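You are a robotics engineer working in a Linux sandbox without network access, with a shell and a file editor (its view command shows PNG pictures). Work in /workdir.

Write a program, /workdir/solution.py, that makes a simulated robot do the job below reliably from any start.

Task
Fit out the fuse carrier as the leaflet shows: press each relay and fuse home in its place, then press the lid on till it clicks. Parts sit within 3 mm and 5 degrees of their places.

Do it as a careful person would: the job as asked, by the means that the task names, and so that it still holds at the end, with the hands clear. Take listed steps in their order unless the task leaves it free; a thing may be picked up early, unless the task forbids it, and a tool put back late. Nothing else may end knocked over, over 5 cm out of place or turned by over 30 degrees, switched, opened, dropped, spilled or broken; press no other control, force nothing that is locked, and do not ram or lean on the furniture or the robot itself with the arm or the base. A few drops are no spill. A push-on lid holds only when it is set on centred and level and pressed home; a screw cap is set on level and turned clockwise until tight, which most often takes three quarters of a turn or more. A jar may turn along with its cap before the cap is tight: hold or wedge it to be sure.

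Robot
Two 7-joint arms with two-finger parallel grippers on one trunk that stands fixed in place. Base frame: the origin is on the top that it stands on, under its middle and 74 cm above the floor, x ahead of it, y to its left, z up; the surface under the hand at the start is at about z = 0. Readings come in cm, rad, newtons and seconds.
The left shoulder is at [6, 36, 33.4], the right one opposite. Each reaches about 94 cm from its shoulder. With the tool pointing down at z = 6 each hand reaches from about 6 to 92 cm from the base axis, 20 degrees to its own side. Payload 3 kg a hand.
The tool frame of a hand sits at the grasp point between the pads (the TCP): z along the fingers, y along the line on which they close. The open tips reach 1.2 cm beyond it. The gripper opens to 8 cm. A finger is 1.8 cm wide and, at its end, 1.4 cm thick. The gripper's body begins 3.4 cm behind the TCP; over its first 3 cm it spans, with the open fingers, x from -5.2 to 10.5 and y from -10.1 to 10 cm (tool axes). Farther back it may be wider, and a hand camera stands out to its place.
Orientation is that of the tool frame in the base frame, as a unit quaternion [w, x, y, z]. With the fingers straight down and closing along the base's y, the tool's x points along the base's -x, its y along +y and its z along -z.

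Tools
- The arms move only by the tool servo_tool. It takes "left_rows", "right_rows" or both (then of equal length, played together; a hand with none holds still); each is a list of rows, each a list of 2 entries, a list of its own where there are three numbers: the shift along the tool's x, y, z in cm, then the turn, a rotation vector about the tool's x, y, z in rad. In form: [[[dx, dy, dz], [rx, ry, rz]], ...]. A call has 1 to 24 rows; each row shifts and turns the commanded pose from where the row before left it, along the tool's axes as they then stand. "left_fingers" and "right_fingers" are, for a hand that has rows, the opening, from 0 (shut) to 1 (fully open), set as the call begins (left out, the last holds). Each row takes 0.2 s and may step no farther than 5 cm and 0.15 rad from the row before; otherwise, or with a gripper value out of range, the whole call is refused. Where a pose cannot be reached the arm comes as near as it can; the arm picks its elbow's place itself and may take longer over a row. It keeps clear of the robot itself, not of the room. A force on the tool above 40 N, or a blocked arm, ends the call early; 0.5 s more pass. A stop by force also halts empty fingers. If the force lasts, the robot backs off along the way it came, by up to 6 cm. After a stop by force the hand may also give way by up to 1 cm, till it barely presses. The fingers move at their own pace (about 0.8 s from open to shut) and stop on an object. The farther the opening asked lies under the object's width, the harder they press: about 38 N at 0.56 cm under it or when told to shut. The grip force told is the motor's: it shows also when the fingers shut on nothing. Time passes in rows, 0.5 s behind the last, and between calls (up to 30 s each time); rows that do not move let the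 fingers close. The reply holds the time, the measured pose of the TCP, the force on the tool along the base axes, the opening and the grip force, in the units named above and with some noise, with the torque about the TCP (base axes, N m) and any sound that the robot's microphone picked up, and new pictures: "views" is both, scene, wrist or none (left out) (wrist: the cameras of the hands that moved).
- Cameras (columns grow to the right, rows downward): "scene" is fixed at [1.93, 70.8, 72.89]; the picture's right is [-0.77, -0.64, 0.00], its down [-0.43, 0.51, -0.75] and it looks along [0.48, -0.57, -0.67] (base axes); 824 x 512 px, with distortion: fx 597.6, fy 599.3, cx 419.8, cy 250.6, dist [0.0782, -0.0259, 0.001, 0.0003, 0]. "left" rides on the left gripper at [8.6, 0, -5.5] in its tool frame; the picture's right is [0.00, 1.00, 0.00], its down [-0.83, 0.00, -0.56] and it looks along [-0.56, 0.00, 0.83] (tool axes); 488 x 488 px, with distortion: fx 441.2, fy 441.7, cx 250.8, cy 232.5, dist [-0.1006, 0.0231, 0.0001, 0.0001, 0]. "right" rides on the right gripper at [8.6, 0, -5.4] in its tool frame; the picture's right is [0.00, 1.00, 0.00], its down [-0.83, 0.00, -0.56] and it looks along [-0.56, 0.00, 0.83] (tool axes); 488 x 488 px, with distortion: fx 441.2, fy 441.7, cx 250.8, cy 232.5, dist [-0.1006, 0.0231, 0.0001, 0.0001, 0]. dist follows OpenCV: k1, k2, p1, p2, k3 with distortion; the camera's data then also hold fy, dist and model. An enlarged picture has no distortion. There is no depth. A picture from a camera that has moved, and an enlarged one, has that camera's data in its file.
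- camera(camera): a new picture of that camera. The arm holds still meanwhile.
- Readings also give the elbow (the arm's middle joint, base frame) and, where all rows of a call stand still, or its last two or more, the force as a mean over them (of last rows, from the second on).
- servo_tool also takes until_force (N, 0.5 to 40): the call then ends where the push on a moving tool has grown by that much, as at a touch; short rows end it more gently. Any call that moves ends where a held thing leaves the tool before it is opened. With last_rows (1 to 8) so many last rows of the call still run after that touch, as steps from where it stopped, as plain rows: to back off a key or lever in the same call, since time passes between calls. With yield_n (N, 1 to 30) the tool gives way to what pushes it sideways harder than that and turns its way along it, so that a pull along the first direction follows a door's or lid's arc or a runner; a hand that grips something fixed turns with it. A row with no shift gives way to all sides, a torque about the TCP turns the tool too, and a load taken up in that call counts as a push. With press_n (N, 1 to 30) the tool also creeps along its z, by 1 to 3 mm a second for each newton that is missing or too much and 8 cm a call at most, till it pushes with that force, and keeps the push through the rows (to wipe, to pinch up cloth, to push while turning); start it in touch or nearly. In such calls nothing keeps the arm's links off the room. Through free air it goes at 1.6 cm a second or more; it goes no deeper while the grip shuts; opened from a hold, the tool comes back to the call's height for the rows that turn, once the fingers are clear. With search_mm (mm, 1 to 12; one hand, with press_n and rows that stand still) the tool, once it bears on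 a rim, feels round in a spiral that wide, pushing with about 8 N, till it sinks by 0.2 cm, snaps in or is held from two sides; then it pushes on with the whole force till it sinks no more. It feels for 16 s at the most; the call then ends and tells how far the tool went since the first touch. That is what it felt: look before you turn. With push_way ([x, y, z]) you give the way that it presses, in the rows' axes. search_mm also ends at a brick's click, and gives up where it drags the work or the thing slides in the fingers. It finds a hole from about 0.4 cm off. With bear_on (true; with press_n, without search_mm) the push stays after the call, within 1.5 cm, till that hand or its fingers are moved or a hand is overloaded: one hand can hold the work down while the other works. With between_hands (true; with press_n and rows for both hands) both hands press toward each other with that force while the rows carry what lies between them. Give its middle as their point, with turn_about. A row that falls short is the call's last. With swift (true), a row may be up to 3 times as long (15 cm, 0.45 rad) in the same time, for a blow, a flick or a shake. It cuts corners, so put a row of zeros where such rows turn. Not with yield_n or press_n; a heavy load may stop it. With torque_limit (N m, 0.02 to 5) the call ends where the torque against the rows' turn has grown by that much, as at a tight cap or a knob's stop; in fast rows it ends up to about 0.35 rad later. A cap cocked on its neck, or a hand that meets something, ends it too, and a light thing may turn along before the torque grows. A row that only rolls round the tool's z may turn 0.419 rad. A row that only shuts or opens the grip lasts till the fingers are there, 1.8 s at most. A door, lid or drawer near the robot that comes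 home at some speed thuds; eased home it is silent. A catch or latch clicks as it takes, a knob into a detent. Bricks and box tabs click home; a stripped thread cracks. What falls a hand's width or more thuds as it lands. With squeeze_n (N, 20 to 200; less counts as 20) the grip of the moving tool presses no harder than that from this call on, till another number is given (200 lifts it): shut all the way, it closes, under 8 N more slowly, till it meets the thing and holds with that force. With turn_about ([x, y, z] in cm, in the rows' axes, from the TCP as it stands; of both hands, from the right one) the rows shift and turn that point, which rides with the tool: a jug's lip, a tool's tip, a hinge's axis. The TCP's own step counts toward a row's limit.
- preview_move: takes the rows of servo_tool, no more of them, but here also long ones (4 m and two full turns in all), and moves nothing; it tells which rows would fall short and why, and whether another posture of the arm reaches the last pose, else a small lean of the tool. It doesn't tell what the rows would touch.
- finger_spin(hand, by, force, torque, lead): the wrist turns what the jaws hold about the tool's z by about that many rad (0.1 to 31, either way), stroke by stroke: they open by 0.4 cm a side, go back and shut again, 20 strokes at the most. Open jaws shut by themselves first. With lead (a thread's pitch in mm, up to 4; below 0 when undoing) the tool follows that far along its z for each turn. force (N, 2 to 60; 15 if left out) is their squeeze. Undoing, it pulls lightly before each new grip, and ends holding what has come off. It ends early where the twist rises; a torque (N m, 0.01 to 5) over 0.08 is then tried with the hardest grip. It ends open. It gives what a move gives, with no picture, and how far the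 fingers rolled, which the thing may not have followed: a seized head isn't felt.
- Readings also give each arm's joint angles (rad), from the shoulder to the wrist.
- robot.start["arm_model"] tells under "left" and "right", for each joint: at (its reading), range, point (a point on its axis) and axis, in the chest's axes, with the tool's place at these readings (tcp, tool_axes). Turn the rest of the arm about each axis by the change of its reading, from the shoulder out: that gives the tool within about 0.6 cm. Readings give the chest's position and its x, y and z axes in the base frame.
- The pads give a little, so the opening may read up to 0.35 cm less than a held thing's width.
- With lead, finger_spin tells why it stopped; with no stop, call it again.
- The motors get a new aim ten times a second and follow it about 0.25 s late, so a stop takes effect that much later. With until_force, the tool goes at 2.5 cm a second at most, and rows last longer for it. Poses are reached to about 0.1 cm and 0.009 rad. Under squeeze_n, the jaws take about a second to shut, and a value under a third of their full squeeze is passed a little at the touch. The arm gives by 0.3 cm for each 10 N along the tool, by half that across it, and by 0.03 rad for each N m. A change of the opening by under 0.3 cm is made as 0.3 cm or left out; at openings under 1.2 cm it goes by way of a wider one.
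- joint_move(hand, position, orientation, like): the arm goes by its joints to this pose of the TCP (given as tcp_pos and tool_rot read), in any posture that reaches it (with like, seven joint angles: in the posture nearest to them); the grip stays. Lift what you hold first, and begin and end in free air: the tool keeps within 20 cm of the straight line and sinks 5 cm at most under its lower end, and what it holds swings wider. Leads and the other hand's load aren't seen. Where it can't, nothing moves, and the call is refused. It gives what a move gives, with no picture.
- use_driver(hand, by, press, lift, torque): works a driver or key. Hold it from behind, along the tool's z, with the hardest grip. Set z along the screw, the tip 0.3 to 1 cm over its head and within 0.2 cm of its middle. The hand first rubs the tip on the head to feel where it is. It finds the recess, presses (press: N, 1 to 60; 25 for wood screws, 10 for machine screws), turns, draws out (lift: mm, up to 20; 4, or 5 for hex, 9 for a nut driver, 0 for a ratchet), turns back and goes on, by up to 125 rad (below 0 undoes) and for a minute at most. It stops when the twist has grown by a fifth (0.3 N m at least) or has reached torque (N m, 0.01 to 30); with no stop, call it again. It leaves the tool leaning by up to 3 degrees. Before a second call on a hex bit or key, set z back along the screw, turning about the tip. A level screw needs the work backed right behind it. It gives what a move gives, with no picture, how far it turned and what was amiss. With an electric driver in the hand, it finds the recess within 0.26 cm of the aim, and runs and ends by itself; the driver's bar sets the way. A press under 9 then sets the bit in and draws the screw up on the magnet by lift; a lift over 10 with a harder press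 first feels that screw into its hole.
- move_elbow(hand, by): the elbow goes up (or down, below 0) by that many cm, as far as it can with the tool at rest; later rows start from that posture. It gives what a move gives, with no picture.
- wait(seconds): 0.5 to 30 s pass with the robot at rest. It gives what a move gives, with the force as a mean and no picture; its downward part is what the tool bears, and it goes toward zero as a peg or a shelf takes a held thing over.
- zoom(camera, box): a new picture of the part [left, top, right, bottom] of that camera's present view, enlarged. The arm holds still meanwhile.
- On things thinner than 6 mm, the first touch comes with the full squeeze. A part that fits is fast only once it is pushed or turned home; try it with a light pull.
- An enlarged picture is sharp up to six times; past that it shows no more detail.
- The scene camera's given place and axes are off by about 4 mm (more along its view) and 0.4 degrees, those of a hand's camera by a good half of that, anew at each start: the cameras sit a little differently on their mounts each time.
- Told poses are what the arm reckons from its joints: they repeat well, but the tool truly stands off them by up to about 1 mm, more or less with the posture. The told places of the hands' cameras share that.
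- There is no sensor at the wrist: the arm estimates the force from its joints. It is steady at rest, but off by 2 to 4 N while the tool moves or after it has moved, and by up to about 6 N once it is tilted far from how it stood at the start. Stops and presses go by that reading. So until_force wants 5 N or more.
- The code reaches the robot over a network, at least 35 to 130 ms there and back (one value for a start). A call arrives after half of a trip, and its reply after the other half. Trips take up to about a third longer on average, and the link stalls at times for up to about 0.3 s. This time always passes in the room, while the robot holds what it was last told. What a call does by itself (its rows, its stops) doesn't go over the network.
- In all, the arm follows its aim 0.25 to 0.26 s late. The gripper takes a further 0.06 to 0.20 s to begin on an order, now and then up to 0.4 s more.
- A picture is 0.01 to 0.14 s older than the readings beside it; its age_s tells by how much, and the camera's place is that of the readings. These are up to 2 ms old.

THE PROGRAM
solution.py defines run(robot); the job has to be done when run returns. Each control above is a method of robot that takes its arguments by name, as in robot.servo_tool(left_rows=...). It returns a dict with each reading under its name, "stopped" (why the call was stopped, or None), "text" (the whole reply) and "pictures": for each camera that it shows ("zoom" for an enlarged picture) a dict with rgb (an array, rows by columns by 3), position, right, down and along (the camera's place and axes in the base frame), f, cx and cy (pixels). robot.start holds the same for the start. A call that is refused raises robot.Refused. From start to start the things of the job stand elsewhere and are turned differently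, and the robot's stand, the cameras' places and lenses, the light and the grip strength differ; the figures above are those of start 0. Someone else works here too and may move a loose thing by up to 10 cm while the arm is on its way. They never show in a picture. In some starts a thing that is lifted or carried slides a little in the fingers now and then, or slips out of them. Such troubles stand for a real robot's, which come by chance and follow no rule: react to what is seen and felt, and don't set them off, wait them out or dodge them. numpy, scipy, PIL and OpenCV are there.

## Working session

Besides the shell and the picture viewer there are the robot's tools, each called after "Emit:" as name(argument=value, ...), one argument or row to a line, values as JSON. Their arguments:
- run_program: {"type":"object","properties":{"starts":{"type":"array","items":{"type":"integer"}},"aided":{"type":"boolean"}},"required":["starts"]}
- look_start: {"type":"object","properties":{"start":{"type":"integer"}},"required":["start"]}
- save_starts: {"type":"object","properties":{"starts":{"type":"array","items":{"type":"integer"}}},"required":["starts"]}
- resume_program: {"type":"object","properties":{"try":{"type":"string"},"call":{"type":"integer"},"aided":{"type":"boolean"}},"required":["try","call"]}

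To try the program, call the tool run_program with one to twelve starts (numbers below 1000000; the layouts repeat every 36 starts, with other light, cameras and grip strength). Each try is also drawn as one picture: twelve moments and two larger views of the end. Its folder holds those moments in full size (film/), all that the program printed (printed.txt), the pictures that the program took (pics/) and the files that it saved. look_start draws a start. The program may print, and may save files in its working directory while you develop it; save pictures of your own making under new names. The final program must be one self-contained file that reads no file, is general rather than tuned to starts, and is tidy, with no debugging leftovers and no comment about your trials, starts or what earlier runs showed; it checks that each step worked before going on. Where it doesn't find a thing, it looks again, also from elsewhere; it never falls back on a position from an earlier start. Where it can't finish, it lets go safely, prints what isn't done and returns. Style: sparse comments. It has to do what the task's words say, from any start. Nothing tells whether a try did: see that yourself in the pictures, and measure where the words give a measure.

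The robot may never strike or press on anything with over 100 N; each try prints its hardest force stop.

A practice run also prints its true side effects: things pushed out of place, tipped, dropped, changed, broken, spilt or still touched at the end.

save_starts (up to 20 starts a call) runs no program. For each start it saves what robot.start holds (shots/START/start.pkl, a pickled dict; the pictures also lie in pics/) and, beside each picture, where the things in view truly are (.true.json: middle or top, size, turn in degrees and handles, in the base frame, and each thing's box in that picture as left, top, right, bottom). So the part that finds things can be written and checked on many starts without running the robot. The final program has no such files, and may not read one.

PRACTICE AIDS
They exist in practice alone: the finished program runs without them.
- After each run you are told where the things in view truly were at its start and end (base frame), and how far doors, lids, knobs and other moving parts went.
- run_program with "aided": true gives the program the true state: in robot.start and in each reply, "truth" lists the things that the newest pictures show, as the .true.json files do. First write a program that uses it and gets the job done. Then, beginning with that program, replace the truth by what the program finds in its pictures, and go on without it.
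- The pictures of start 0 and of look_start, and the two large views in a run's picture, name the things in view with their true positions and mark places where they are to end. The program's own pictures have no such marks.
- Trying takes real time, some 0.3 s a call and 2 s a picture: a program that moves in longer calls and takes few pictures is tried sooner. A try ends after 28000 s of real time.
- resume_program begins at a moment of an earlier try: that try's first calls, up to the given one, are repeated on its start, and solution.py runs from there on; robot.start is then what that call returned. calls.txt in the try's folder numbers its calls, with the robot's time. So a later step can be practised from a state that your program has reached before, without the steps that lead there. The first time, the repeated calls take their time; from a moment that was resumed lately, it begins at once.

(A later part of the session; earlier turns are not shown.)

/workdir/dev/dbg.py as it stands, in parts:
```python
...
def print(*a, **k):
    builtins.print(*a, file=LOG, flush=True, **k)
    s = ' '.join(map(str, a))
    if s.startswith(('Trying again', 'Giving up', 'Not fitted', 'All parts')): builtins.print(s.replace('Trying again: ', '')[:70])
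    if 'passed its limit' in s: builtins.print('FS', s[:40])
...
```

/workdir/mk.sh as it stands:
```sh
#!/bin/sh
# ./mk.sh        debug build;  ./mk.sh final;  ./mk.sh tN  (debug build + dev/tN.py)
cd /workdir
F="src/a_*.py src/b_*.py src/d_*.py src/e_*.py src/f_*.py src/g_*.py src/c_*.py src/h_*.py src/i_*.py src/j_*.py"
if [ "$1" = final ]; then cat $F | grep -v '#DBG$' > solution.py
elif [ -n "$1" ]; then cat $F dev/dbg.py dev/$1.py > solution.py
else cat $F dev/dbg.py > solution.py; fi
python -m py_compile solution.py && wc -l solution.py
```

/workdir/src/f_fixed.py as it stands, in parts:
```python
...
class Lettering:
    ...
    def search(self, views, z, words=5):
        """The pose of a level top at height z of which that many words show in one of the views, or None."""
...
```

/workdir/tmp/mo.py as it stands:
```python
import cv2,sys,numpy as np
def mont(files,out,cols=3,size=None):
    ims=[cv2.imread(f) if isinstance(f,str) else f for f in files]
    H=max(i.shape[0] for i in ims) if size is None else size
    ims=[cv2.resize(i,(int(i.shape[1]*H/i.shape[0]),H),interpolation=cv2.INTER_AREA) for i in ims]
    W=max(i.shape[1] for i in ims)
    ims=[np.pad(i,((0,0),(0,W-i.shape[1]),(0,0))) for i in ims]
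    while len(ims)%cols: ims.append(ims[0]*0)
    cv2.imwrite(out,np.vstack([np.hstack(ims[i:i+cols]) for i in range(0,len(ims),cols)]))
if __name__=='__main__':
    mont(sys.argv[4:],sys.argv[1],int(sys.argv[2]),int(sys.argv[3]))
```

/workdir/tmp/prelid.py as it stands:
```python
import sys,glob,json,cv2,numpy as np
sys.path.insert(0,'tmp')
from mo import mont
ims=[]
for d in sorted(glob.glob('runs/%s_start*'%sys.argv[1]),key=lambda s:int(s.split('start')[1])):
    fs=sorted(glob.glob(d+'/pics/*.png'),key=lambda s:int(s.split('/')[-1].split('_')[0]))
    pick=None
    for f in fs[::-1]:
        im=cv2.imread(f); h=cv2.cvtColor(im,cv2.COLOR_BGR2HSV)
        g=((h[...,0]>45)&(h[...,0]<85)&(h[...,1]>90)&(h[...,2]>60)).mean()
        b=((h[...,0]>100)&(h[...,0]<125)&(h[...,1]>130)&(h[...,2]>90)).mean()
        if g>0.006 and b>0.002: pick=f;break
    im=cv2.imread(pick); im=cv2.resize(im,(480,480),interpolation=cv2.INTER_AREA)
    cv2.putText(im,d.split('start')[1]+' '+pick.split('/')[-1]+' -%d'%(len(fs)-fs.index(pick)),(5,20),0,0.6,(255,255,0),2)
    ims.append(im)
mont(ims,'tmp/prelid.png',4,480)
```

View /workdir/tmp/leaf.png

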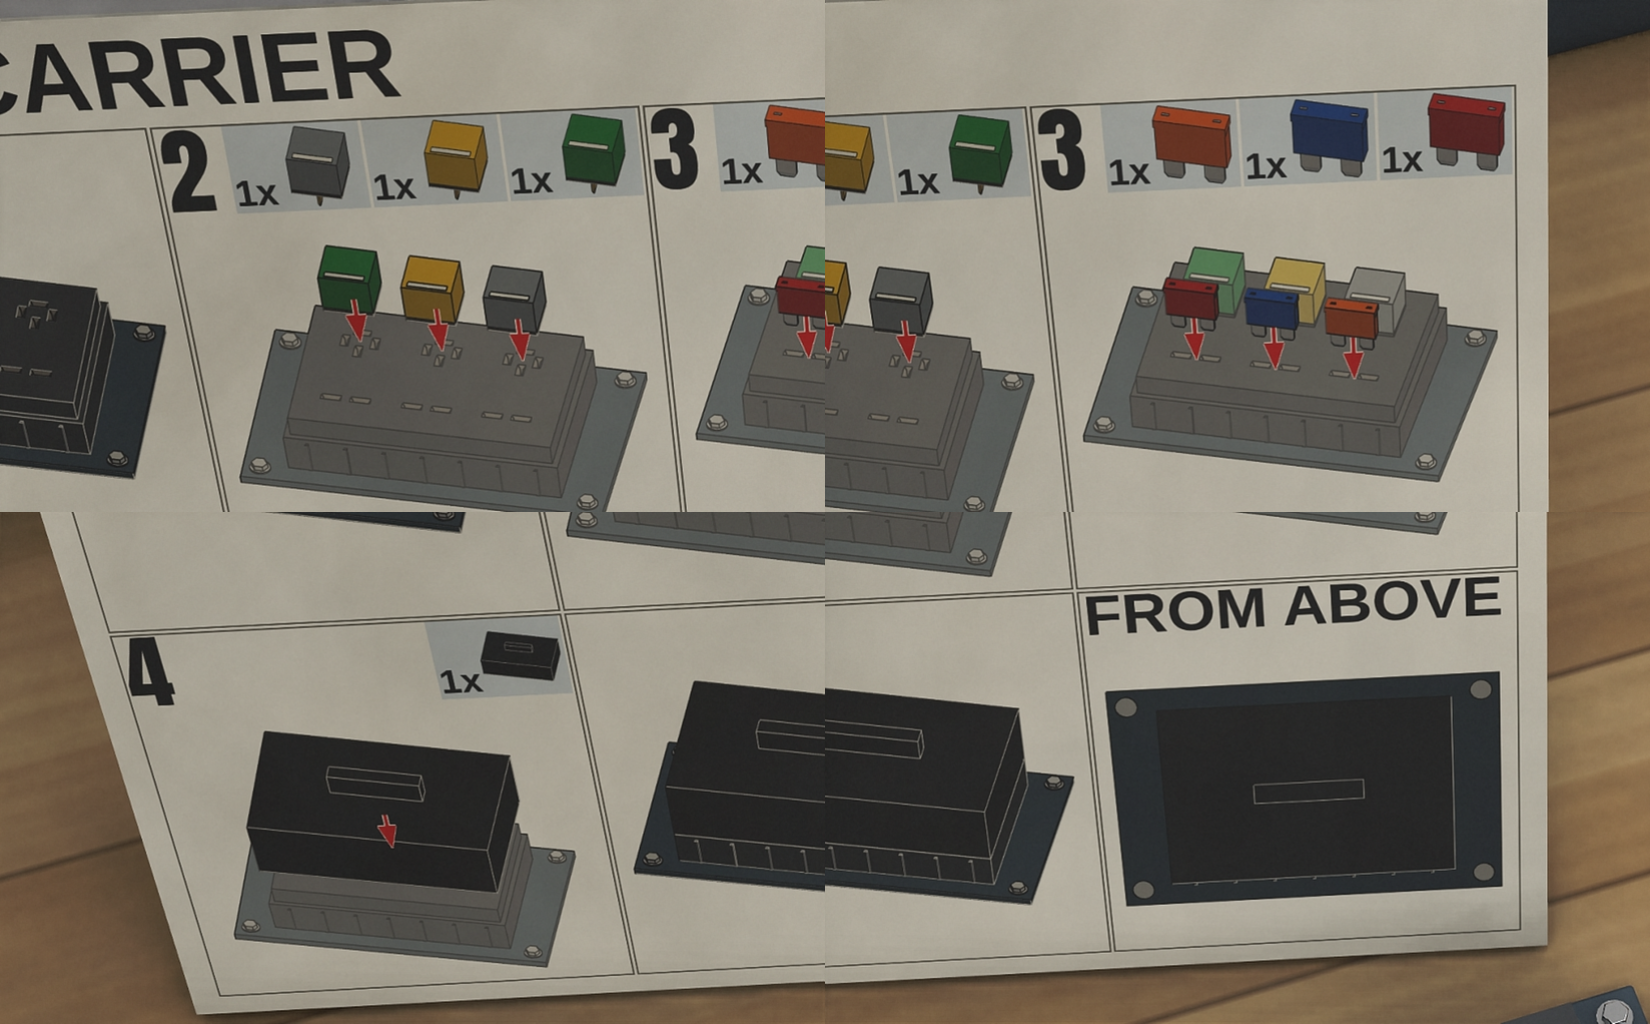

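```bash
cd /workdir && ./mk.sh final && cmp solution.py tmp/final_v1.py && echo same; rm -rf runs/03[2-7]_start*/v*.png; df -h /workdir | tail -1
```

```text
2285 solution.py
same
/dev/vda        252G  4.5G   77G   6% /
```

Emit:
run_program(
  starts=[120,121,122,123,124,125,126,127,128,129,130,131],
)

```text
start 120: the program ran to its end; ended at 650 s after 519 calls; force stops 0; side effects: none; picture: runs/041_start120/film.png
truly, at the start (base frame, cm): green fan relay middle [16.8, 6.5, 1.4], turned -109.0 degrees; yellow fuel relay middle [36.0, 36.4, 1.4], turned -125.0 degrees; grey horn relay middle [39.9, 21.9, 1.4], turned -157.0 degrees; red maxi fuse middle [29.3, -36.0, 0.4], turned -149.0 degrees; blue maxi fuse middle [13.0, -11.2, 0.4], turned 86.0 degrees; orange maxi fuse middle [38.8, -1.4, 0.4], turned 45.0 degrees; fuse carrier lid middle [36.6, -20.5, 3.1], turned -2.0 degrees; leaflet middle [58.7, 0.7, 13.3], turned -91.0 degrees
truly, at the end (base frame, cm): fuse carrier lid middle [30.0, 3.0, 6.2], turned 90.0 degrees; drive gear middle [25.0, -101.0, 3.7], turned -77.0 degrees
Trying again: the left hand did not close squarely on the blue 60 A fuse
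All parts are home and the lid has clicked shut.

start 121: the program ran to its end; ended at 652 s after 520 calls; force stops 1, the hardest at 40 N; side effects: none; picture: runs/041_start121/film.png
truly, at the start (base frame, cm): green fan relay middle [36.8, 28.1, 1.4], turned -85.0 degrees; yellow fuel relay middle [33.5, 37.9, 1.4], turned 111.0 degrees; grey horn relay middle [36.1, 18.2, 1.4], turned 70.0 degrees; red maxi fuse middle [25.5, -8.9, 0.6], turned 121.0 degrees; blue maxi fuse middle [35.4, -17.3, 0.4], turned 90.0 degrees; orange maxi fuse middle [10.0, 0.9, 0.4], turned -81.0 degrees; fuse carrier lid middle [47.3, -21.1, 3.1], turned 100.0 degrees; leaflet middle [54.6, 14.5, 13.3], turned -79.0 degrees
truly, at the end (base frame, cm): fuse carrier lid middle [30.0, 3.0, 6.2], turned 90.0 degrees; drive gear middle [25.0, -101.0, 3.7], turned -77.0 degrees
All parts are home and the lid has clicked shut.

start 122: the program ran to its end; ended at 698 s after 557 calls; force stops 0; side effects: none; picture: runs/041_start122/film.png
truly, at the start (base frame, cm): grey horn relay middle [33.4, 42.8, 1.4], turned -60.0 degrees; red maxi fuse middle [31.2, -17.4, 0.4], turned 149.0 degrees; blue maxi fuse middle [41.0, 0.8, 0.4], turned -60.0 degrees; orange maxi fuse middle [24.7, -33.9, 0.4], turned -155.0 degrees; fuse carrier lid middle [46.9, -20.1, 3.1], turned 179.0 degrees; leaflet middle [55.7, 13.6, 13.3], turned -96.0 degrees
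truly, at the end (base frame, cm): fuse carrier lid middle [30.0, 3.0, 6.2], turned -90.0 degrees; drive gear middle [25.0, -101.0, 3.7], turned -77.0 degrees
Trying again: the right hand did not close squarely on the yellow FUEL relay
All parts are home and the lid has clicked shut.

start 123: the program ran to its end; ended at 965 s after 724 calls; force stops 0; side effects: none; picture: runs/041_start123/film.png
truly, at the start (base frame, cm): green fan relay middle [6.2, 14.2, 1.4], turned 8.0 degrees; yellow fuel relay middle [33.5, 19.2, 1.4], turned 64.0 degrees; grey horn relay middle [20.2, 21.4, 1.4], turned 169.0 degrees; red maxi fuse middle [22.5, 6.0, 0.7], turned -12.0 degrees; blue maxi fuse middle [27.8, -12.4, 0.4], turned 95.0 degrees; orange maxi fuse middle [17.1, 6.2, 0.4], turned -54.0 degrees; fuse carrier lid middle [41.7, -20.5, 3.1], turned 180.0 degrees; leaflet middle [52.6, 14.6, 13.3], turned -81.0 degrees
truly, at the end (base frame, cm): fuse carrier lid middle [30.0, 3.0, 6.2], turned -90.0 degrees; drive gear middle [25.0, -101.0, 3.7], turned -77.0 degrees
Trying again: the right hand did not close squarely on the yellow FUEL relay
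Trying again: the right arm could not travel: the right arm did not arrive (stopped (right hand): the held thing left the tool; the commanded pose is now the measured one)
Trying again: the grey HORN relay has slipped out
Trying again: the right arm could not travel: the right arm did not arrive (stopped (right hand): the held thing left the tool; the commanded pose is now the measured one)
Trying again: the grey HORN relay has slipped out
Trying again: the grey HORN relay cannot be reached
Trying again: the grey HORN relay cannot be reached
Trying again: the grey HORN relay has slipped out
Trying again: the left arm could not travel: the left arm did not arrive (stopped (left hand): the held thing left the tool; the commanded pose is now the measured one)
Trying again: the blue 60 A fuse has slipped out
Trying again: the fingers did not land on the red 50 A fuse
Trying again: the right arm has no posture for that place
All parts are home and the lid has clicked shut.

start 124: the program ran to its end; ended at 694 s after 545 calls; force stops 1, the hardest at 60 N; side effects: none; picture: runs/041_start124/film.png
truly, at the start (base frame, cm): green fan relay middle [13.6, 18.0, 1.4], turned 106.0 degrees; yellow fuel relay middle [27.4, -0.9, 1.4], turned -41.0 degrees; grey horn relay middle [27.4, 23.2, 1.9], turned 40.0 degrees; red maxi fuse middle [33.8, -2.0, 0.4], turned 93.0 degrees; blue maxi fuse middle [18.5, -24.6, 0.4], turned 174.0 degrees; orange maxi fuse middle [14.9, 9.7, 0.4], turned 98.0 degrees; fuse carrier lid middle [40.0, -14.8, 3.1], turned 133.0 degrees; leaflet middle [54.9, 27.0, 13.3], turned -77.0 degrees
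truly, at the end (base frame, cm): fuse carrier lid middle [30.0, 13.0, 6.2], turned 90.0 degrees; drive gear middle [25.0, -91.0, 3.7], turned -77.0 degrees; idler gear middle [25.0, -98.5, 3.2], turned -77.0 degrees; pump cover middle [35.5, -99.5, 2.3], turned -90.0 degrees
All parts are home and the lid has clicked shut.

start 125: the program ran to its end; ended at 801 s after 586 calls; force stops 0; side effects: none; picture: runs/041_start125/film.png
truly, at the start (base frame, cm): green fan relay middle [12.0, 9.5, 1.4], turned -41.0 degrees; yellow fuel relay middle [35.6, 16.7, 1.4], turned -29.0 degrees; grey horn relay middle [14.3, 22.8, 1.4], turned 20.0 degrees; red maxi fuse middle [38.4, -4.2, 0.6], turned -158.0 degrees; blue maxi fuse middle [19.6, 11.6, 0.4], turned -141.0 degrees; fuse carrier lid middle [35.8, -19.4, 3.1], turned -171.0 degrees; leaflet middle [56.6, 16.3, 13.3], turned -103.0 degrees
truly, at the end (base frame, cm): fuse carrier lid middle [30.0, 3.0, 6.2], turned -90.0 degrees; drive gear middle [25.0, -101.0, 3.7], turned -77.0 degrees
All parts are home and the lid has clicked shut.

start 126: the program ran to its end; ended at 613 s after 488 calls; force stops 0; side effects: none; picture: runs/041_start126/film.png
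truly, at the start (base frame, cm): green fan relay middle [14.1, -13.5, 1.4], turned 118.0 degrees; yellow fuel relay middle [32.0, 5.0, 1.7], turned 90.0 degrees; grey horn relay middle [11.1, 16.5, 1.4], turned 81.0 degrees; red maxi fuse middle [24.0, -49.4, 0.4], turned 17.0 degrees; blue maxi fuse middle [19.5, -13.5, 0.4], turned 61.0 degrees; orange maxi fuse middle [17.2, -6.1, 0.4], turned -39.0 degrees; fuse carrier lid middle [43.2, -32.5, 3.1], turned -54.0 degrees; leaflet middle [51.3, 1.6, 13.3], turned -73.0 degrees
truly, at the end (base frame, cm): fuse carrier lid middle [30.0, -7.0, 6.2], turned -90.0 degrees
All parts are home and the lid has clicked shut.

start 127: the program ran to its end; ended at 672 s after 529 calls; force stops 1, the hardest at 40 N; side effects: none; picture: runs/041_start127/film.png
truly, at the start (base frame, cm): green fan relay middle [35.4, 14.6, 1.7], turned 90.0 degrees; yellow fuel relay middle [43.3, 12.4, 1.4], turned 11.0 degrees; grey horn relay middle [13.8, 22.4, 1.4], turned -161.0 degrees; blue maxi fuse middle [16.4, -0.4, 0.4], turned -104.0 degrees; orange maxi fuse middle [37.3, -4.3, 0.8], turned -6.0 degrees; fuse carrier lid middle [36.8, -27.0, 3.1], turned 47.0 degrees; leaflet middle [59.2, 4.8, 13.3], turned -89.0 degrees
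truly, at the end (base frame, cm): yellow fuel relay middle [32.4, 3.0, 5.2], turned -90.0 degrees; fuse carrier lid middle [30.0, 3.0, 6.2], turned 90.0 degrees; drive gear middle [25.0, -101.0, 3.7], turned -77.0 degrees
All parts are home and the lid has clicked shut.

start 128: the program ran to its end; ended at 744 s after 597 calls; force stops 0; side effects: none; picture: runs/041_start128/film.png
truly, at the start (base frame, cm): green fan relay middle [12.8, -3.3, 1.4], turned -175.0 degrees; yellow fuel relay middle [5.0, 20.6, 1.4], turned 139.0 degrees; grey horn relay middle [16.6, 7.7, 1.4], turned 130.0 degrees; red maxi fuse middle [27.8, -13.5, 0.7], turned -56.0 degrees; blue maxi fuse middle [35.3, -2.1, 0.4], turned 134.0 degrees; orange maxi fuse middle [11.1, -14.9, 0.4], turned 101.0 degrees; fuse carrier lid middle [33.2, -35.7, 3.1], turned 12.0 degrees; leaflet middle [49.6, 5.6, 13.3], turned -88.0 degrees
truly, at the end (base frame, cm): fuse carrier lid middle [25.0, -2.0, 6.2], turned 90.0 degrees
Trying again: the right arm has no posture for that place
Trying again: the right arm has no posture for that place
Trying again: the orange 40 A fuse has slid in the fingers
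All parts are home and the lid has clicked shut.

start 129: the program ran to its end; ended at 696 s after 555 calls; force stops 0; side effects: none; picture: runs/041_start129/film.png
truly, at the start (base frame, cm): green fan relay middle [36.5, -9.9, 1.4], turned 159.0 degrees; yellow fuel relay middle [32.7, 29.2, 1.4], turned -179.0 degrees; grey horn relay middle [16.8, 7.1, 1.7], turned -180.0 degrees; red maxi fuse middle [26.1, -39.0, 0.4], turned 54.0 degrees; blue maxi fuse middle [10.0, 3.9, 0.4], turned -70.0 degrees; orange maxi fuse middle [32.9, -16.7, 0.4], turned -57.0 degrees; fuse carrier lid middle [44.6, -22.9, 3.1], turned -76.0 degrees; leaflet middle [51.6, 11.0, 13.3], turned -92.0 degrees
truly, at the end (base frame, cm): fuse carrier lid middle [25.0, -2.0, 6.2], turned -90.0 degrees
Trying again: the left hand did not close squarely on the red 50 A fuse
Trying again: the right arm could not travel: the right arm did not arrive (stopped (right hand): the held thing left the tool; the commanded pose is now the measured one)
Trying again: the red 50 A fuse has slipped out
Trying again: the left arm has no posture for that place
All parts are home and the lid has clicked shut.

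start 130: the program ran to its end; ended at 695 s after 585 calls; force stops 1, the hardest at 40 N; side effects: none; picture: runs/041_start130/film.png
truly, at the start (base frame, cm): green fan relay middle [17.2, 12.3, 1.4], turned -11.0 degrees; yellow fuel relay middle [32.6, 19.6, 1.4], turned -90.0 degrees; grey horn relay middle [20.9, 27.5, 1.4], turned -118.0 degrees; blue maxi fuse middle [37.3, -11.8, 0.8], turned 169.0 degrees; orange maxi fuse middle [43.6, -15.1, 0.4], turned -135.0 degrees; fuse carrier lid middle [40.2, -43.4, 3.1], turned -97.0 degrees; leaflet middle [50.8, 12.8, 13.3], turned -92.0 degrees
truly, at the end (base frame, cm): fuse carrier lid middle [30.0, -7.0, 6.2], turned -90.0 degrees
All parts are home and the lid has clicked shut.

start 131: the program ran to its end; ended at 744 s after 577 calls; force stops 0; side effects: none; picture: runs/041_start131/film.png
truly, at the start (base frame, cm): green fan relay middle [9.3, 8.0, 1.4], turned -153.0 degrees; yellow fuel relay middle [16.3, 2.1, 1.4], turned -64.0 degrees; grey horn relay middle [20.3, 28.9, 1.4], turned -7.0 degrees; red maxi fuse middle [35.9, -17.1, 1.3], turned -2.0 degrees; blue maxi fuse middle [12.3, -10.4, 0.4], turned 167.0 degrees; orange maxi fuse middle [22.6, -5.9, 0.5], turned -87.0 degrees; fuse carrier lid middle [46.7, -36.6, 3.1], turned 140.0 degrees; leaflet middle [53.8, 4.0, 13.3], turned -83.0 degrees
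truly, at the end (base frame, cm): fuse carrier lid middle [30.0, -7.0, 6.2], turned 90.0 degrees
Trying again: the yellow FUEL relay is not where it was
Trying again: the red 50 A fuse is not where it was
Trying again: the right arm has no posture for that place
Trying again: the left arm cannot get there
All parts are home and the lid has clicked shut.
```

```bash
cd /workdir && sed -i 's/if g>0.006 and b>0.002/if g>0.003 and b>0.0004/' tmp/prelid.py && sed -i 's/(480,480)/(400,400)/; s/4,480)/4,400)/' tmp/prelid.py && python tmp/prelid.py 041; grep -v 's \(servo_tool\|zoom\|wait\|preview_move\|joint_move\)$' runs/041_start124/calls.txt | head -5
```

```text
(no output)
```

View /workdir/tmp/prelid.png

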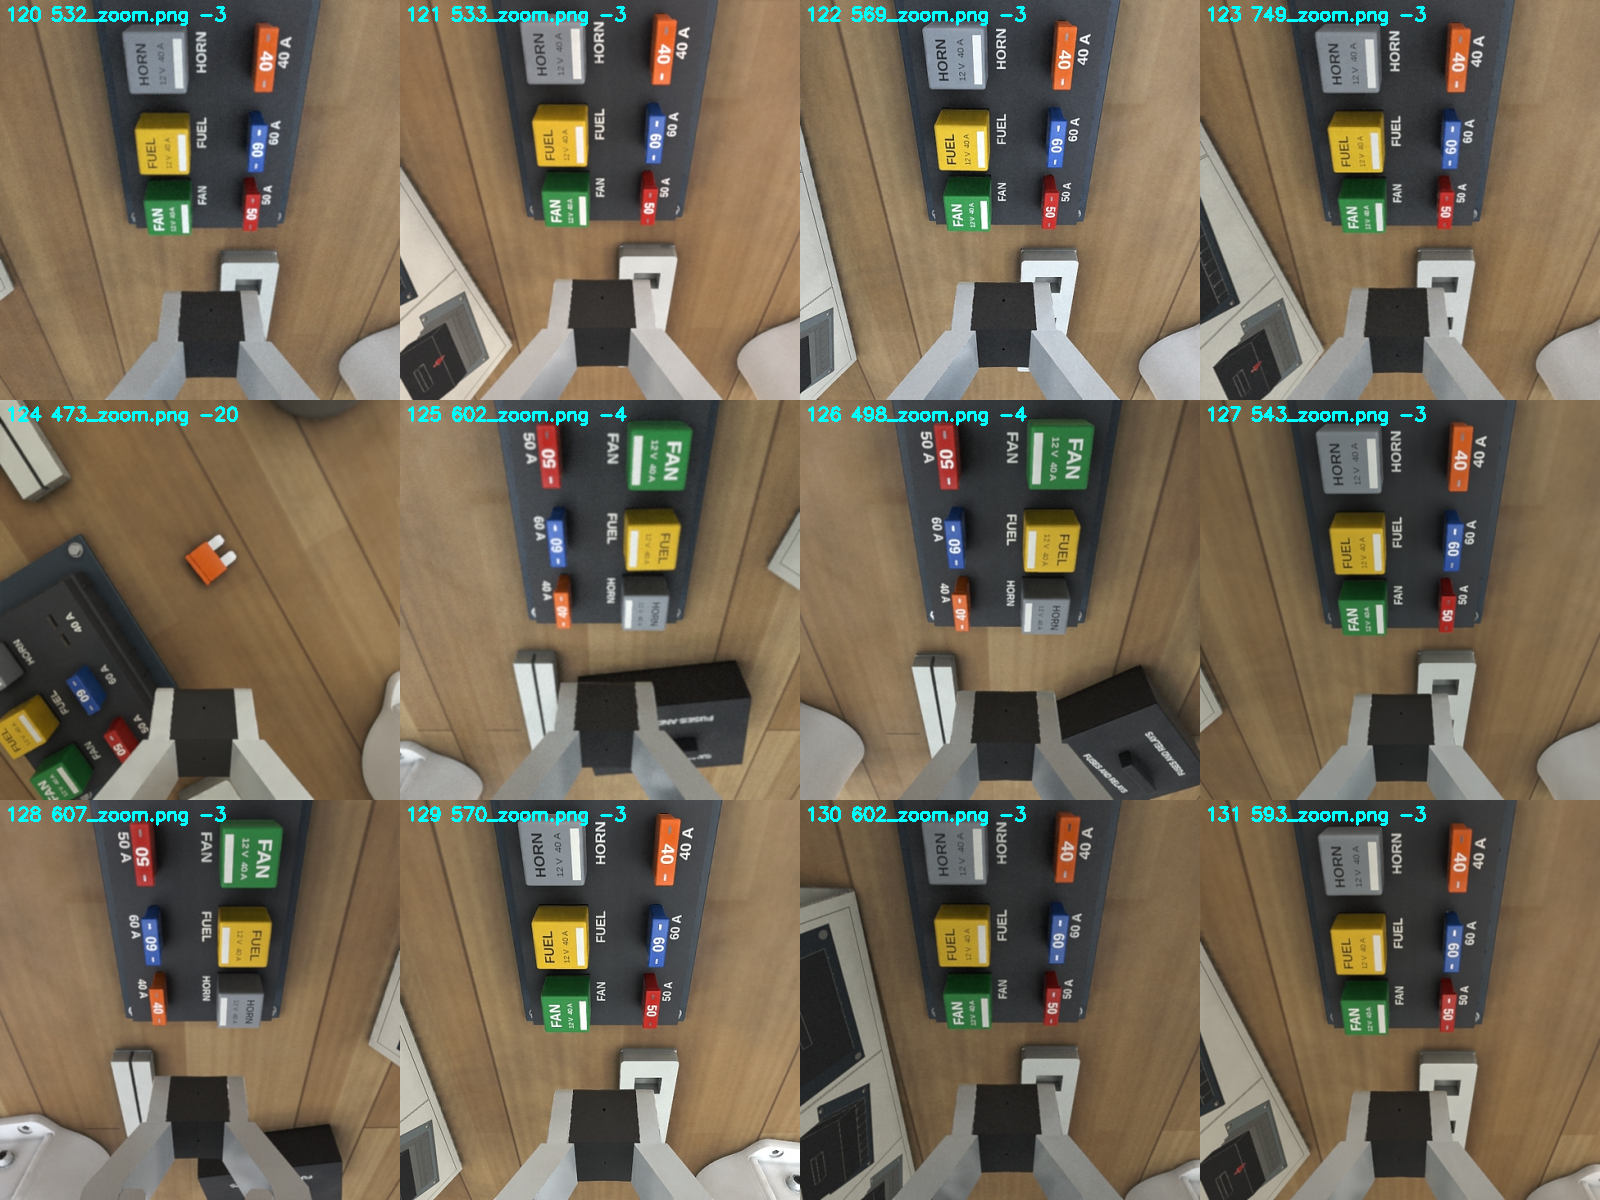

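```bash
cd /workdir && python tmp/mo.py tmp/prelid2.png 4 320 $(ls -v runs/041_start124/pics/*.png | tail -4); cat > tmp/fs.py <<'EOF'
import glob,re,sys
for f in sorted(glob.glob('runs/0*/log.txt')):
    if int(f[5:8])<int(sys.argv[1]): continue
    sec=''
    for l in open(f):
        if l.startswith('=='): sec=l.strip()
        m=re.search(r'passed its limit at (\d+) N',l)
        if m and l.startswith('  ['): print(f[5:-8],m.group(1),sec[:26],l.strip()[:95].replace('np.float64',''), 'SNAP' if 'snap' in l else '')
EOF
python tmp/fs.py 27
```

```text
028_start27 40 == press_home yellow FUEL  [134] se l  [27.13, -1.96, 8.56] F [0.0, -0.2, 0.5] g 0.0 stopped in row 4 (left hand): the for 
028_start27 40 == insert blue 60 A fuse [548] se l {'press': 12.0} [22.35, -2.68, 7.49] F [-1.4, 3.2, -0.5] g 0.79 stopped in row 3 (le 
028_start27 40 == drag blue 60 A fuse [795] se r {'press': 6.0} [21.12, 10.09, 2.21] F [-0.9, -0.6, 0.0] g 0.49 stopped in row 4 (rig 
028_start34 76 == put_down yellow FUEL re [61] jo r  [15.63, 22.48, 2.82] F [-3.1, -1.3, 0.8] g 2.81 stopped (right hand): the force on t 
028_start34 40 == drag blue 60 A fuse [943] se r {'press': 4.0} [32.29, -3.68, 2.68] F [1.4, 0.1, -0.4] g 0.0 stopped in row 6 (right 
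028_start34 57 == drag blue 60 A fuse [970] se l {'press': 7.9} [32.79, -3.74, 2.57] F [-0.6, -1.9, 1.1] g 0.99 stopped in row 5 (lef 
028_start4 51 == insert orange 40 A fuse [749] se l {'press': 27.9} [22.22, -1.72, 6.04] F [-0.9, 0.2, -0.6] g 0.78 stopped in row 6 (le 
028_start7 87 == survey [23] jo r  [49.46, -32.71, 41.65] F [-1.8, 0.0, 1.9] g 6.4 stopped (right hand): the force on t 
029_start12 57 == insert red 50 A fuse [438] se l {'press': 28.0} [27.25, 7.47, 6.04] F [0.2, -0.8, 0.6] g 0.8 stopped in row 6 (left  SNAP
029_start15 52 == drag red 50 A fuse [401] se r {'press': 6.3} [18.65, 11.52, 1.25] F [0.2, -0.3, 1.7] g 0.0 stopped in row 18 (righ 
029_start16 44 == insert blue 60 A fuse [405] se l {'press': 28.3} [27.19, 12.92, 6.58] F [-0.8, 1.5, 8.6] g 0.78 stopped in row 6 (lef SNAP
029_start19 65 == drag orange 40 A fuse [475] se l {'press': 7.6} [38.81, -6.8, 2.37] F [0.6, 1.2, 1.6] g 0.04 stopped in row 6 (left h 
029_start22 42 == insert red 50 A fuse [466] se r {'press': 30.0} [27.2, -2.45, 6.04] F [2.1, 1.3, -0.2] g 0.78 stopped in row 6 (righ SNAP
029_start34 40 == drag green FAN relay [170] se r {'press': 4.7} [16.26, -3.36, 4.6] F [0.5, -0.8, -1.0] g 0.0 stopped in row 4 (right 
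029_start34 49 == drag blue 60 A fuse [409] se r {'press': 4.1} [32.67, -1.33, 2.57] F [-0.3, -0.1, -1.0] g 0.0 stopped in row 11 (ri 
029_start7 50 == insert red 50 A fuse [630] se r {'press': 29.6} [17.18, -7.25, 6.61] F [-0.5, 0.4, 0.9] g 0.8 stopped in row 4 (righ SNAP
029_start7 40 == press_home red 50 A fus [984] se l {'press': 27.6} [17.11, -7.43, 7.84] F [1.6, 0.4, -0.8] g 0.17 stopped in row 4 (lef 
031_start24 40 == drag orange 40 A fuse [488] se l {'until': 14.0, 'press': 6.8} [21.34, -21.09, 2.58] F [1.2, 1.3, 0.5] g 0.0 stopped  
031_start24 52 == press_lid [675] se r {'until': 26.0} [30.04, -16.93, 8.96] F [0.0, 1.9, -4.5] g 1.15 stopped in row 6 (ri SNAP
031_start29 44 == insert green FAN relay [215] se l {'until': 26.0} [32.36, 7.61, 6.49] F [0.5, 1.1, 1.5] g 2.73 stopped in row 13 (left SNAP
032_start41 40 == drag green FAN relay [209] se r {'until': 14.0, 'press': 6.8} [37.87, 9.9, 1.4] F [0.6, -1.2, 2.5] g 0.0 stopped in  
032_start46 40 == drag grey HORN relay [238] se r {'until': 14.0, 'press': 6.2} [32.83, 21.02, 4.03] F [-0.2, -0.9, 4.1] g 0.0 stopped 
032_start46 52 == insert red 50 A fuse [470] se l {'until': 26.0} [27.19, 7.55, 6.04] F [0.6, -1.6, -0.2] g 0.8 stopped in row 16 (lef SNAP
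032_start46 40 == insert orange 40 A fuse [559] se l {'until': 26.0} [27.27, -1.75, 6.72] F [1.6, -1.1, -2.2] g 0.8 stopped in row 8 (lef 
038_start73 40 == pick_up red 50 A fuse [536] se r {'until': 10.0} [59.41, -8.58, 1.73] F [1.4, 1.7, 0.6] g 4.47 stopped in row 5 (righ 
038_start79 41 == insert red 50 A fuse [587] se r {'until': 26.0} [17.24, -7.21, 6.06] F [-1.9, 0.7, -0.8] g 0.78 stopped in row 14 (r SNAP
038_start88 40 == drag grey HORN relay [237] se r {'until': 14.0, 'press': 6.2} [28.28, 23.29, 4.53] F [-1.1, 1.3, 0.9] g 0.49 stopped 
038_start89 40 == drag red 50 A fuse [543] se l {'until': 14.0, 'press': 5.9} [37.85, 1.68, 2.52] F [-1.9, -0.7, 3.2] g 0.0 stopped  
038_start91 40 == drag orange 40 A fuse [478] se l {'until': 14.0, 'press': 5.9} [37.8, -5.03, 2.8] F [-0.3, 0.1, 1.1] g 1.01 stopped i 
```

View /workdir/tmp/prelid2.png

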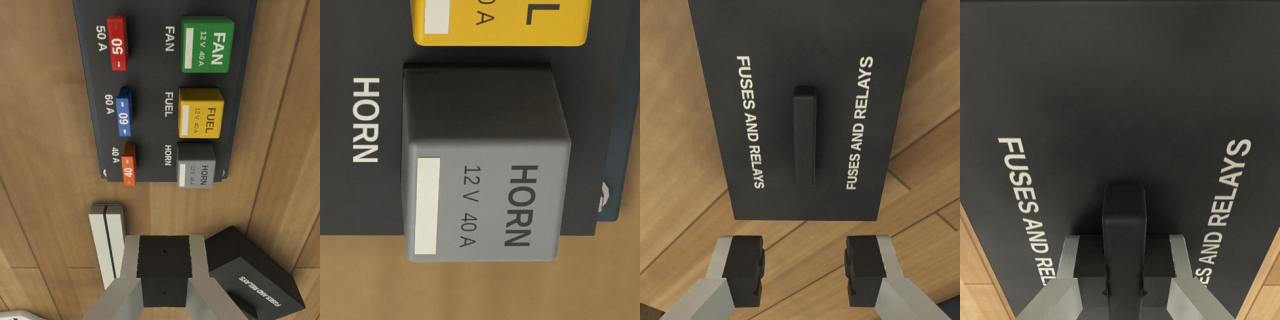

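```bash
cd /workdir && sed -n 995,1308p solution.py
```

```text
# ---------------------------------------------------------------- the robot

TABLE = block(BASE, (-200, -200, -50), (200, 200, 0))
POST = [block(BASE, (0, 0, 0), (0, 0, 5), 4.8),
        block(BASE, (-8, -2.4, 9.0), (7.1, 2.4, 10.8)),
        block(shift(-0.3, 0, 10) @ turn(Y, -6.6), (-2.2, -1.5, 0), (2.2, 1.5, 90))]
STILL = [[0.0, 0.0, 0.0], [0.0, 0.0, 0.0]]
FULL_GAP = 8.0
GIVE = 0.03


def reading_pose(state, hand):
    w, x, y, z = state[hand + '_tool_rot']
    return pose(state[hand + '_tcp_pos'], Rotation.from_quat([x, y, z, w]).as_matrix())


def steps_between(A, B, step, angle=0.14):
    """Poses along the straight way from A to B, B being the last."""
    D = inv(A) @ B
    d = np.r_[D[:3, 3], rotvec(D)]
    n = max(1, int(np.ceil(max(np.linalg.norm(d[:3]) / step, np.linalg.norm(d[3:]) / angle))))
    return [nudged(A, d * (i + 1) / n) for i in range(n)]


class Rig:
    """The two arms: readings, straight moves, and joint moves that keep clear of all known things."""

    def __init__(self, robot):
        self.robot = robot
        self.state = dict(robot.start)
        self.chain = {hand: Chain(robot.start, hand) for hand in HANDS}
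        self.load = {hand: np.zeros((0, 4)) for hand in HANDS}
        self.things = {'wall': wall_solids(shift(20))}
        self.clutter = 28.0
        self.lens = robot.start['pictures']
        self.camera = {hand: inv(self.tool(hand)) @ camera_pose(self.lens[hand]) for hand in HANDS}
        self.mount = {hand: BASE for hand in HANDS}
        self.tints = {hand: [] for hand in HANDS}
        self.drift = {hand: 0.0 for hand in HANDS}
        self.trail = {hand: collections.deque(maxlen=16) for hand in HANDS}
        self.fixtures = [TABLE] + POST + [solid for hand in HANDS for solid in self.stand(hand)]

    def stand(self, hand, spare=0.0):
        """The part of an arm that stays in place: foot, column, plate, housing and shoulder."""
        shoulder = pose(self.chain[hand].shoulder)
        foot = shift(*shoulder[:2, 3])
        return [block(foot @ shift(0.5, -0.6 * SIDE[hand]), 0 * Z, 13.2 * Z, 9.2),
                block(foot, 22 * Z, 30 * Z, 7.5 + spare), block(foot, (-16, -9.5, 0), (1, 9.5, 1.6)),
                block(foot, (-14, -7.5, 0), (-2, 7.5, 13), spare), block(shoulder, 0 * Z, 0 * Z, 11 + spare)]

    def call(self, name, **arguments):
        try:
            reply = getattr(self.robot, name)(**arguments)
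        except self.robot.Refused as refusal:
            raise Setback(f'{name} was refused: {refusal}')
        self.state.update(reply)
        return reply

    def tool(self, hand):
        return reading_pose(self.state, hand)

    def joints(self, hand):
        return np.array(self.state[hand + '_joint angles'], float)

    def gap(self, hand):
        return self.state[hand + '_finger_gap']

    def force(self, hand):
        return np.array(self.state[hand + '_force'], float)

    def hand(self, hand):
        return np.r_[hand_balls(self.gap(hand)), self.load[hand]]

    def scenery(self, skip=()):
        return self.fixtures + [solid for name, solids in self.things.items() if name not in skip for solid in solids]

    def arm_solids(self, hand, q):
        centres, radii = self.chain[hand].balls(q, np.zeros((0, 4)))
        return (hand_solids(self.chain[hand].tool(q)[0], self.gap(hand))
                + [block(pose(centre), 0 * Z, 0 * Z, radius) for centre, radius in zip(centres[0], radii)])

    def solids(self, hand, skip=()):
        return self.scenery(skip) + self.arm_solids(OTHER[hand], self.joints(OTHER[hand]))

    def screens(self, hand, view, skip):
        """The fingers and the known things that may block this hand's view."""
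        solids = hand_solids(self.tool(hand), self.gap(hand))[:4] + self.solids(hand, skip)[1:]
        return [solid for solid in solids if view.covers(solid)]

    def look(self, hand, point=None, half=3.3, skip=()):
        """A view from the hand's camera: all it sees, or half cm to each side of the point."""
        lens = self.lens[hand]
        size = len(lens['rgb'])
        centre, reach = np.full(2, size / 2), size / 2
        if point is not None:
            local = apply(inv(self.tool(hand) @ self.camera[hand]), point)
            ray = local[:2] / max(local[2], 1)
            reach = np.clip(lens['f'] * half / max(local[2], 1), size / 12, size / 2)
            centre = ray * (1 + lens['dist'][0] * min(ray @ ray, 1)) * lens['f'] + [lens['cx'], lens['cy']]
            centre = np.clip(centre, reach, size - reach)
        box = [int(v) for v in (*(centre - reach), *(centre + reach))]
        picture = self.call('zoom', camera=hand, box=box)['pictures']['zoom']
        tint = white_balance(picture['rgb']) if point is None and len(self.tints[hand]) < 4 else None
        self.tints[hand] += [] if tint is None else [tint]
        view = View(picture, self.mount[hand], np.mean(self.tints[hand] or [1.0], 0))
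        view.screens = self.screens(hand, view, skip)
        return view

    def rows(self, hand, goal, step):
        poses = [self.tool(hand)]
        poses += steps_between(poses[0], goal, step)
        return [[D[:3, 3].tolist(), rotvec(D).tolist()] for D in (inv(a) @ b for a, b in zip(poses, poses[1:]))]

    def can_reach(self, hand, goal):
        return 'fall short' not in self.call('preview_move', **{hand + '_rows': self.rows(hand, goal, 1.5)[:24]})['text']

    def arm_fits(self, hand, poses):
        """Whether the arm keeps off everything while the tool goes on from the present posture through the poses."""
        chain, q, balls = self.chain[hand], self.joints(hand), self.hand(hand)
        track = chain.follow(poses, q)
        if track is None:
            return False
        gaps = clearances(*chain.balls(np.r_[[q], track], balls[balls[:, 3] > 4]), self.solids(hand))
        return (gaps.min(0) > np.minimum(gaps[0] - 0.2, 0.4)).all()

    def can_take(self, hand, goal):
        """Whether the robot knows of any posture for that tool pose."""
        D = inv(self.tool(hand)) @ goal
        rows = [[D[:3, 3].tolist(), rotvec(D).tolist()]]
        return 'no clear posture' not in self.call('preview_move', **{hand + '_rows': rows})['text']

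    def line(self, hand, goal, step=3.5, gap=None, **options):
        """Straight move of the tool; returns why it stopped early, or None."""
        rows = self.rows(hand, goal, step)
        if gap is not None:
            options[hand + '_fingers'] = gap / FULL_GAP
        for i in range(0, len(rows), 24):
            stopped = self.call('servo_tool', **{hand + '_rows': rows[i:i + 24]}, **options)['stopped']
            if stopped:
                return stopped
        if 'press_n' not in options:
            self.drift[hand] = float(np.clip(self.force(hand)[2], -2, 6))
        return None

    def glide(self, hand, goal, **options):
        """A straight move that has to arrive; rows count from the commanded pose, which a push leaves too deep."""
        for _ in range(3):
            stopped = self.line(hand, goal, **options)
            miss, angle = gap_between(self.tool(hand), goal)
            if miss < 0.3 or (stopped and 'left the tool' not in stopped):
                break
        if miss > 0.6 or angle > 4:
            raise Setback(f'the {hand} hand fell short by {miss:.1f} cm ({stopped})')

    def fingers(self, hand, gap, **options):
        self.call('servo_tool', **{hand + '_rows': [STILL], hand + '_fingers': gap / FULL_GAP}, **options)
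        return self.gap(hand)

    def creep(self, hand, goal):
        """A slow move to the goal that also takes up what the joints' friction leaves over."""
        self.glide(hand, goal, step=1.5)
        for _ in range(2):
            self.call('wait', seconds=0.5)
            miss = inv(self.tool(hand)) @ goal
            if np.linalg.norm(miss[:3, 3]) < 0.07:
                break
            self.line(hand, nudged(self.tool(hand), 0.5 * np.r_[miss[:3, 3], rotvec(miss)]))

    def pushing(self, hand, newtons):
        """The options for a push straight down, on top of what the force read in free air."""
        return {'press_n': min(newtons + self.drift[hand], 30), 'push_way': (-self.tool(hand)[2, :3]).tolist()}

    def press(self, hand, newtons, rows, **options):
        """Pushes straight down; returns the reply's text."""
        return self.call('servo_tool', **{hand + '_rows': [STILL] * rows}, **self.pushing(hand, newtons), **options)['text']

    def bear_down(self, hand, height, newtons=26):
        """Pushes slowly down to that height and on to about that force, so that no blow follows when a catch gives way."""
        T = self.tool(hand)
        rows = self.rows(hand, shift(z=height - GIVE * newtons - T[2, 3]) @ T, 0.09)[:24]
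        return self.call('servo_tool', **{hand + '_rows': rows}, until_force=newtons)['text']

    def options(self, hand, goal, onward=(), solids=None, balls=None, count=8):
        """Clear postures for the goal, best first, from which the tool can go on through further poses."""
        chain = self.chain[hand]
        solids = self.solids(hand) if solids is None else solids
        balls = self.hand(hand) if balls is None else balls
        large, bulk = balls[balls[:, 3] > 4], balls[balls[:, 3] > 1]
        q = chain.postures(goal)
        cost = chain.strain(q) + (0.35 if len(self.load[hand]) else 0.12) * np.abs(q - self.joints(hand)).max(1)
        for _ in range(count):
            if not np.isfinite(cost).any():
                return
            best, least = q[cost.argmin()], cost.min()
            cost[np.abs(q - best).max(1) < 0.5] = np.inf
            if clearance(*chain.balls(best, balls), solids)[0] < 0.7:
                continue
            track = chain.follow(onward, best) if len(onward) else best[None]
            if track is not None and clearance(*chain.balls(track, large), solids).min() > 0.7:
                centres, radii = chain.balls(np.r_[[best], track], bulk)
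                gap = min(clearance(centres, radii, self.stand(OTHER[hand], 2.0)).min(),
                          clearance(centres[:, -len(bulk):], bulk[:, 3], self.stand(hand, 1.5)).min())
                post = clearance(centres[:, :-len(bulk)], radii[:-len(bulk)], POST).min()
                squeeze = (np.interp(gap, (-1.3, -0.5, 0.3, 0.7, 1.2), (9, 5, 2, 0.5, 0))
                           + np.interp(post, (0.7, 2, 3.5), (4, 1, 0)))
                yield best, max(least, chain.strain(track).max()) + squeeze

    def waypoints(self, hand, start, end):
        """Postures that may serve on the way between two others."""
        chain, nodes = self.chain[hand], list(self.trail[hand])
        poses = chain.tool([start, end])
        for q, T, other in zip((start, end), poses, poses[::-1]):
            ways = Z, -T[:3, 2], unit((30, 0, 45) - T[:3, 3]), unit(unit((T[:3, 3] - chain.shoulder) * [1, 1, 0]) + Z)
            for way, length in itertools.product(ways, (6, 14, 26)):
                track = chain.follow(steps_between(T, pose(way * length) @ T, 4), q)
                nodes += [] if track is None else [track[-1]]
            for aside in (shift(z=4), shift(z=9), shift(-6, 0, 4), shift(z=22)):
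                for goal in steps_between(aside @ T, aside @ other, 15, 0.8):
                    postures = chain.postures(goal)
                    nodes += list(postures[np.argsort(np.abs(postures - q).sum(1) + chain.strain(postures))[:1]])
        folds = (-0.4, 0, 2.1, 0, 1.3), (-0.9, 0, 2.7, 0, 1.3), (-1.2, 0, 2.7, 0, 1.5)
        nodes += [[q1, *fold, q7] for q1, fold, q7 in itertools.product((-0.7, 0.1, 0.9, 2.3), folds, (start[6], end[6]))]
        rng = np.random.default_rng(0)
        scattered = start + rng.random((40, 7)) * (end - start) + rng.normal(0, 0.3, (40, 7)) - [0, 0.25, 0, 0, 0, 0, 0]
        return np.clip(np.r_[nodes, scattered], chain.low + 0.1, chain.high - 0.1)

    def route(self, hand, end):
        """Postures through which joint moves lead clear of everything to the end posture, or None. A load is carried low."""
        chain, balls = self.chain[hand], self.hand(hand)
        solids = self.solids(hand) + self.stand(OTHER[hand], 1.5)
        start = self.joints(hand)
        ceiling = chain.tool([start, end])[:, 2, 3].max() + 5 if len(self.load[hand]) else np.inf

        def gaps(q):
            centres, radii = chain.balls(q, balls)
            return np.c_[clearances(centres, radii, solids), (centres[..., 2] - radii).min(1) - self.clutter]

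        def is_clear(a, b):
            along = gaps(np.linspace(a, b, 3 + int(np.abs(b - a).max() / 0.04)))
            ends = along[[0, -1]].min(0)
            return (along.min(0) > np.minimum(ends - 0.3, np.clip(0.6 * ends[:-1].min(), 0.7, 2.0))).all()

        def overshoot(a, b):
            q = np.linspace(a, b, 5)
            return np.maximum(chain.tool(q)[:, 2, 3].reshape(q.shape[:-1]).max(0) - ceiling, 0)

        if overshoot(start, end) < 3 and is_clear(start, end):
            return [end]
        nodes = self.waypoints(hand, start, end)
        room = gaps(nodes).min(1)
        tight = 2 * np.r_[0, 0, np.maximum(2.5 - room[room > 0.75], 0)]
        nodes, checked = np.r_[[start, end], nodes[room > 0.75]], set()
        length = np.abs(nodes[:, None] - nodes).max(2) + 0.5 + tight + 0.15 * overshoot(nodes[:, None], nodes[None])
        for _ in range(700):
            before = dijkstra(length, indices=0, return_predecessors=True)[1]
            if before[1] < 0:
                break
            way = [1]
            while way[0]:
                way.insert(0, before[way[0]])
            for edge in zip(way, way[1:]):
                if edge not in checked and not is_clear(*nodes[list(edge)]):
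                    length[edge] = np.inf
                    break
                checked.add(edge)
            else:
                return list(nodes[way[1:]])
        return None

    def swing(self, hand, q, splits=5):
        """A joint move, in halves where the tool would stray too far or the robot finds no way for a single one."""
        start = self.joints(hand)
        poses = self.chain[hand].tool(np.linspace(start, q, 13))
        p = poses[:, :3, 3]
        if np.linalg.norm(p - np.linspace(p[0], p[-1], 13), axis=1).max() < 15 and p[:, 2].min() > min(p[[0, -1], 2]) - 3.5:
            x, y, z, w = Rotation.from_matrix(poses[-1, :3, :3]).as_quat().tolist()
            try:
                reply = self.call('joint_move', hand=hand, position=p[-1].tolist(), orientation=[w, x, y, z], like=q.tolist())
            except Setback:
                if np.abs(q - start).max() < 0.4:
                    if not self.can_reach(hand, poses[-1]):
                        raise
                    return self.glide(hand, poses[-1], until_force=15)
            else:
                if reply['stopped'] or gap_between(self.tool(hand), poses[-1])[0] > 1.5:
                    raise Setback(f'the {hand} arm did not arrive ({reply["stopped"]})')
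                if np.abs(self.joints(hand) - q).max() > 1.0:
                    raise Setback(f'the {hand} arm took another posture')
                return None
        if not splits:
            raise Setback(f'the {hand} arm cannot take that posture')
        self.swing(hand, (start + q) / 2, splits - 1)
        return self.swing(hand, q, splits - 1)

    def travel(self, hand, goal, onward=(), skip=(), like=None):
        """Brings the tool to the goal by a clear way, in the given posture or the best one."""
        why, tries = 'no clear way', 0
        if not all(self.can_take(hand, T) for T in [goal, *onward[-1:]]):
            raise Setback(f'the {hand} arm has no posture for that place')
        for q, _ in self.options(hand, goal, onward, self.solids(hand, skip)) if like is None else [(like, 0)]:
            try:
                way = self.route(hand, q)
                for via in way or ():
                    self.trail[hand].append(self.joints(hand))
                    self.swing(hand, via)
                if way:
                    return
            except Setback as setback:
                why, tries = setback, tries + 1
                if self.state['stopped'] or tries > 2:
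                    break
        raise Setback(f'the {hand} arm could not travel: {why}')
```

```bash
cd /workdir && grep -n -A1 'except' solution.py | grep -v '^--' | cut -c1-110 | paste - - | sed 's/  */ /g'; ./mk.sh
```

```text
1048: except self.robot.Refused as refusal:	1049- raise Setback(f'{name} was refused: {refusal}')
1273: except Setback:	1274- if np.abs(q - start).max() < 0.4:
1302: except Setback as setback:	1303- why, tries = setback, tries + 1
1359: except Setback:	1360- self.travel(hand, goal)
1385: except Setback as setback:	1386- print(setback)
1396: except Setback as setback:	1397- print(setback)
1866: except Setback as setback:	1867- print(f'Trying again: {setback}')
1872: except Setback:	1873- self.failures.append((hand, goal))
2120: except SETBACKS as setback:	2121- print(f'Trying again: {setback}')
2245: except SETBACKS as setback:	2246- print(f'Trying again: {setback}')
2255: except SETBACKS as setback:	2256- print(setback)
2281: except (*SETBACKS, DeadEnd) as trouble:	2282- print(f'Giving up: {trouble}')
2386 solution.py
```

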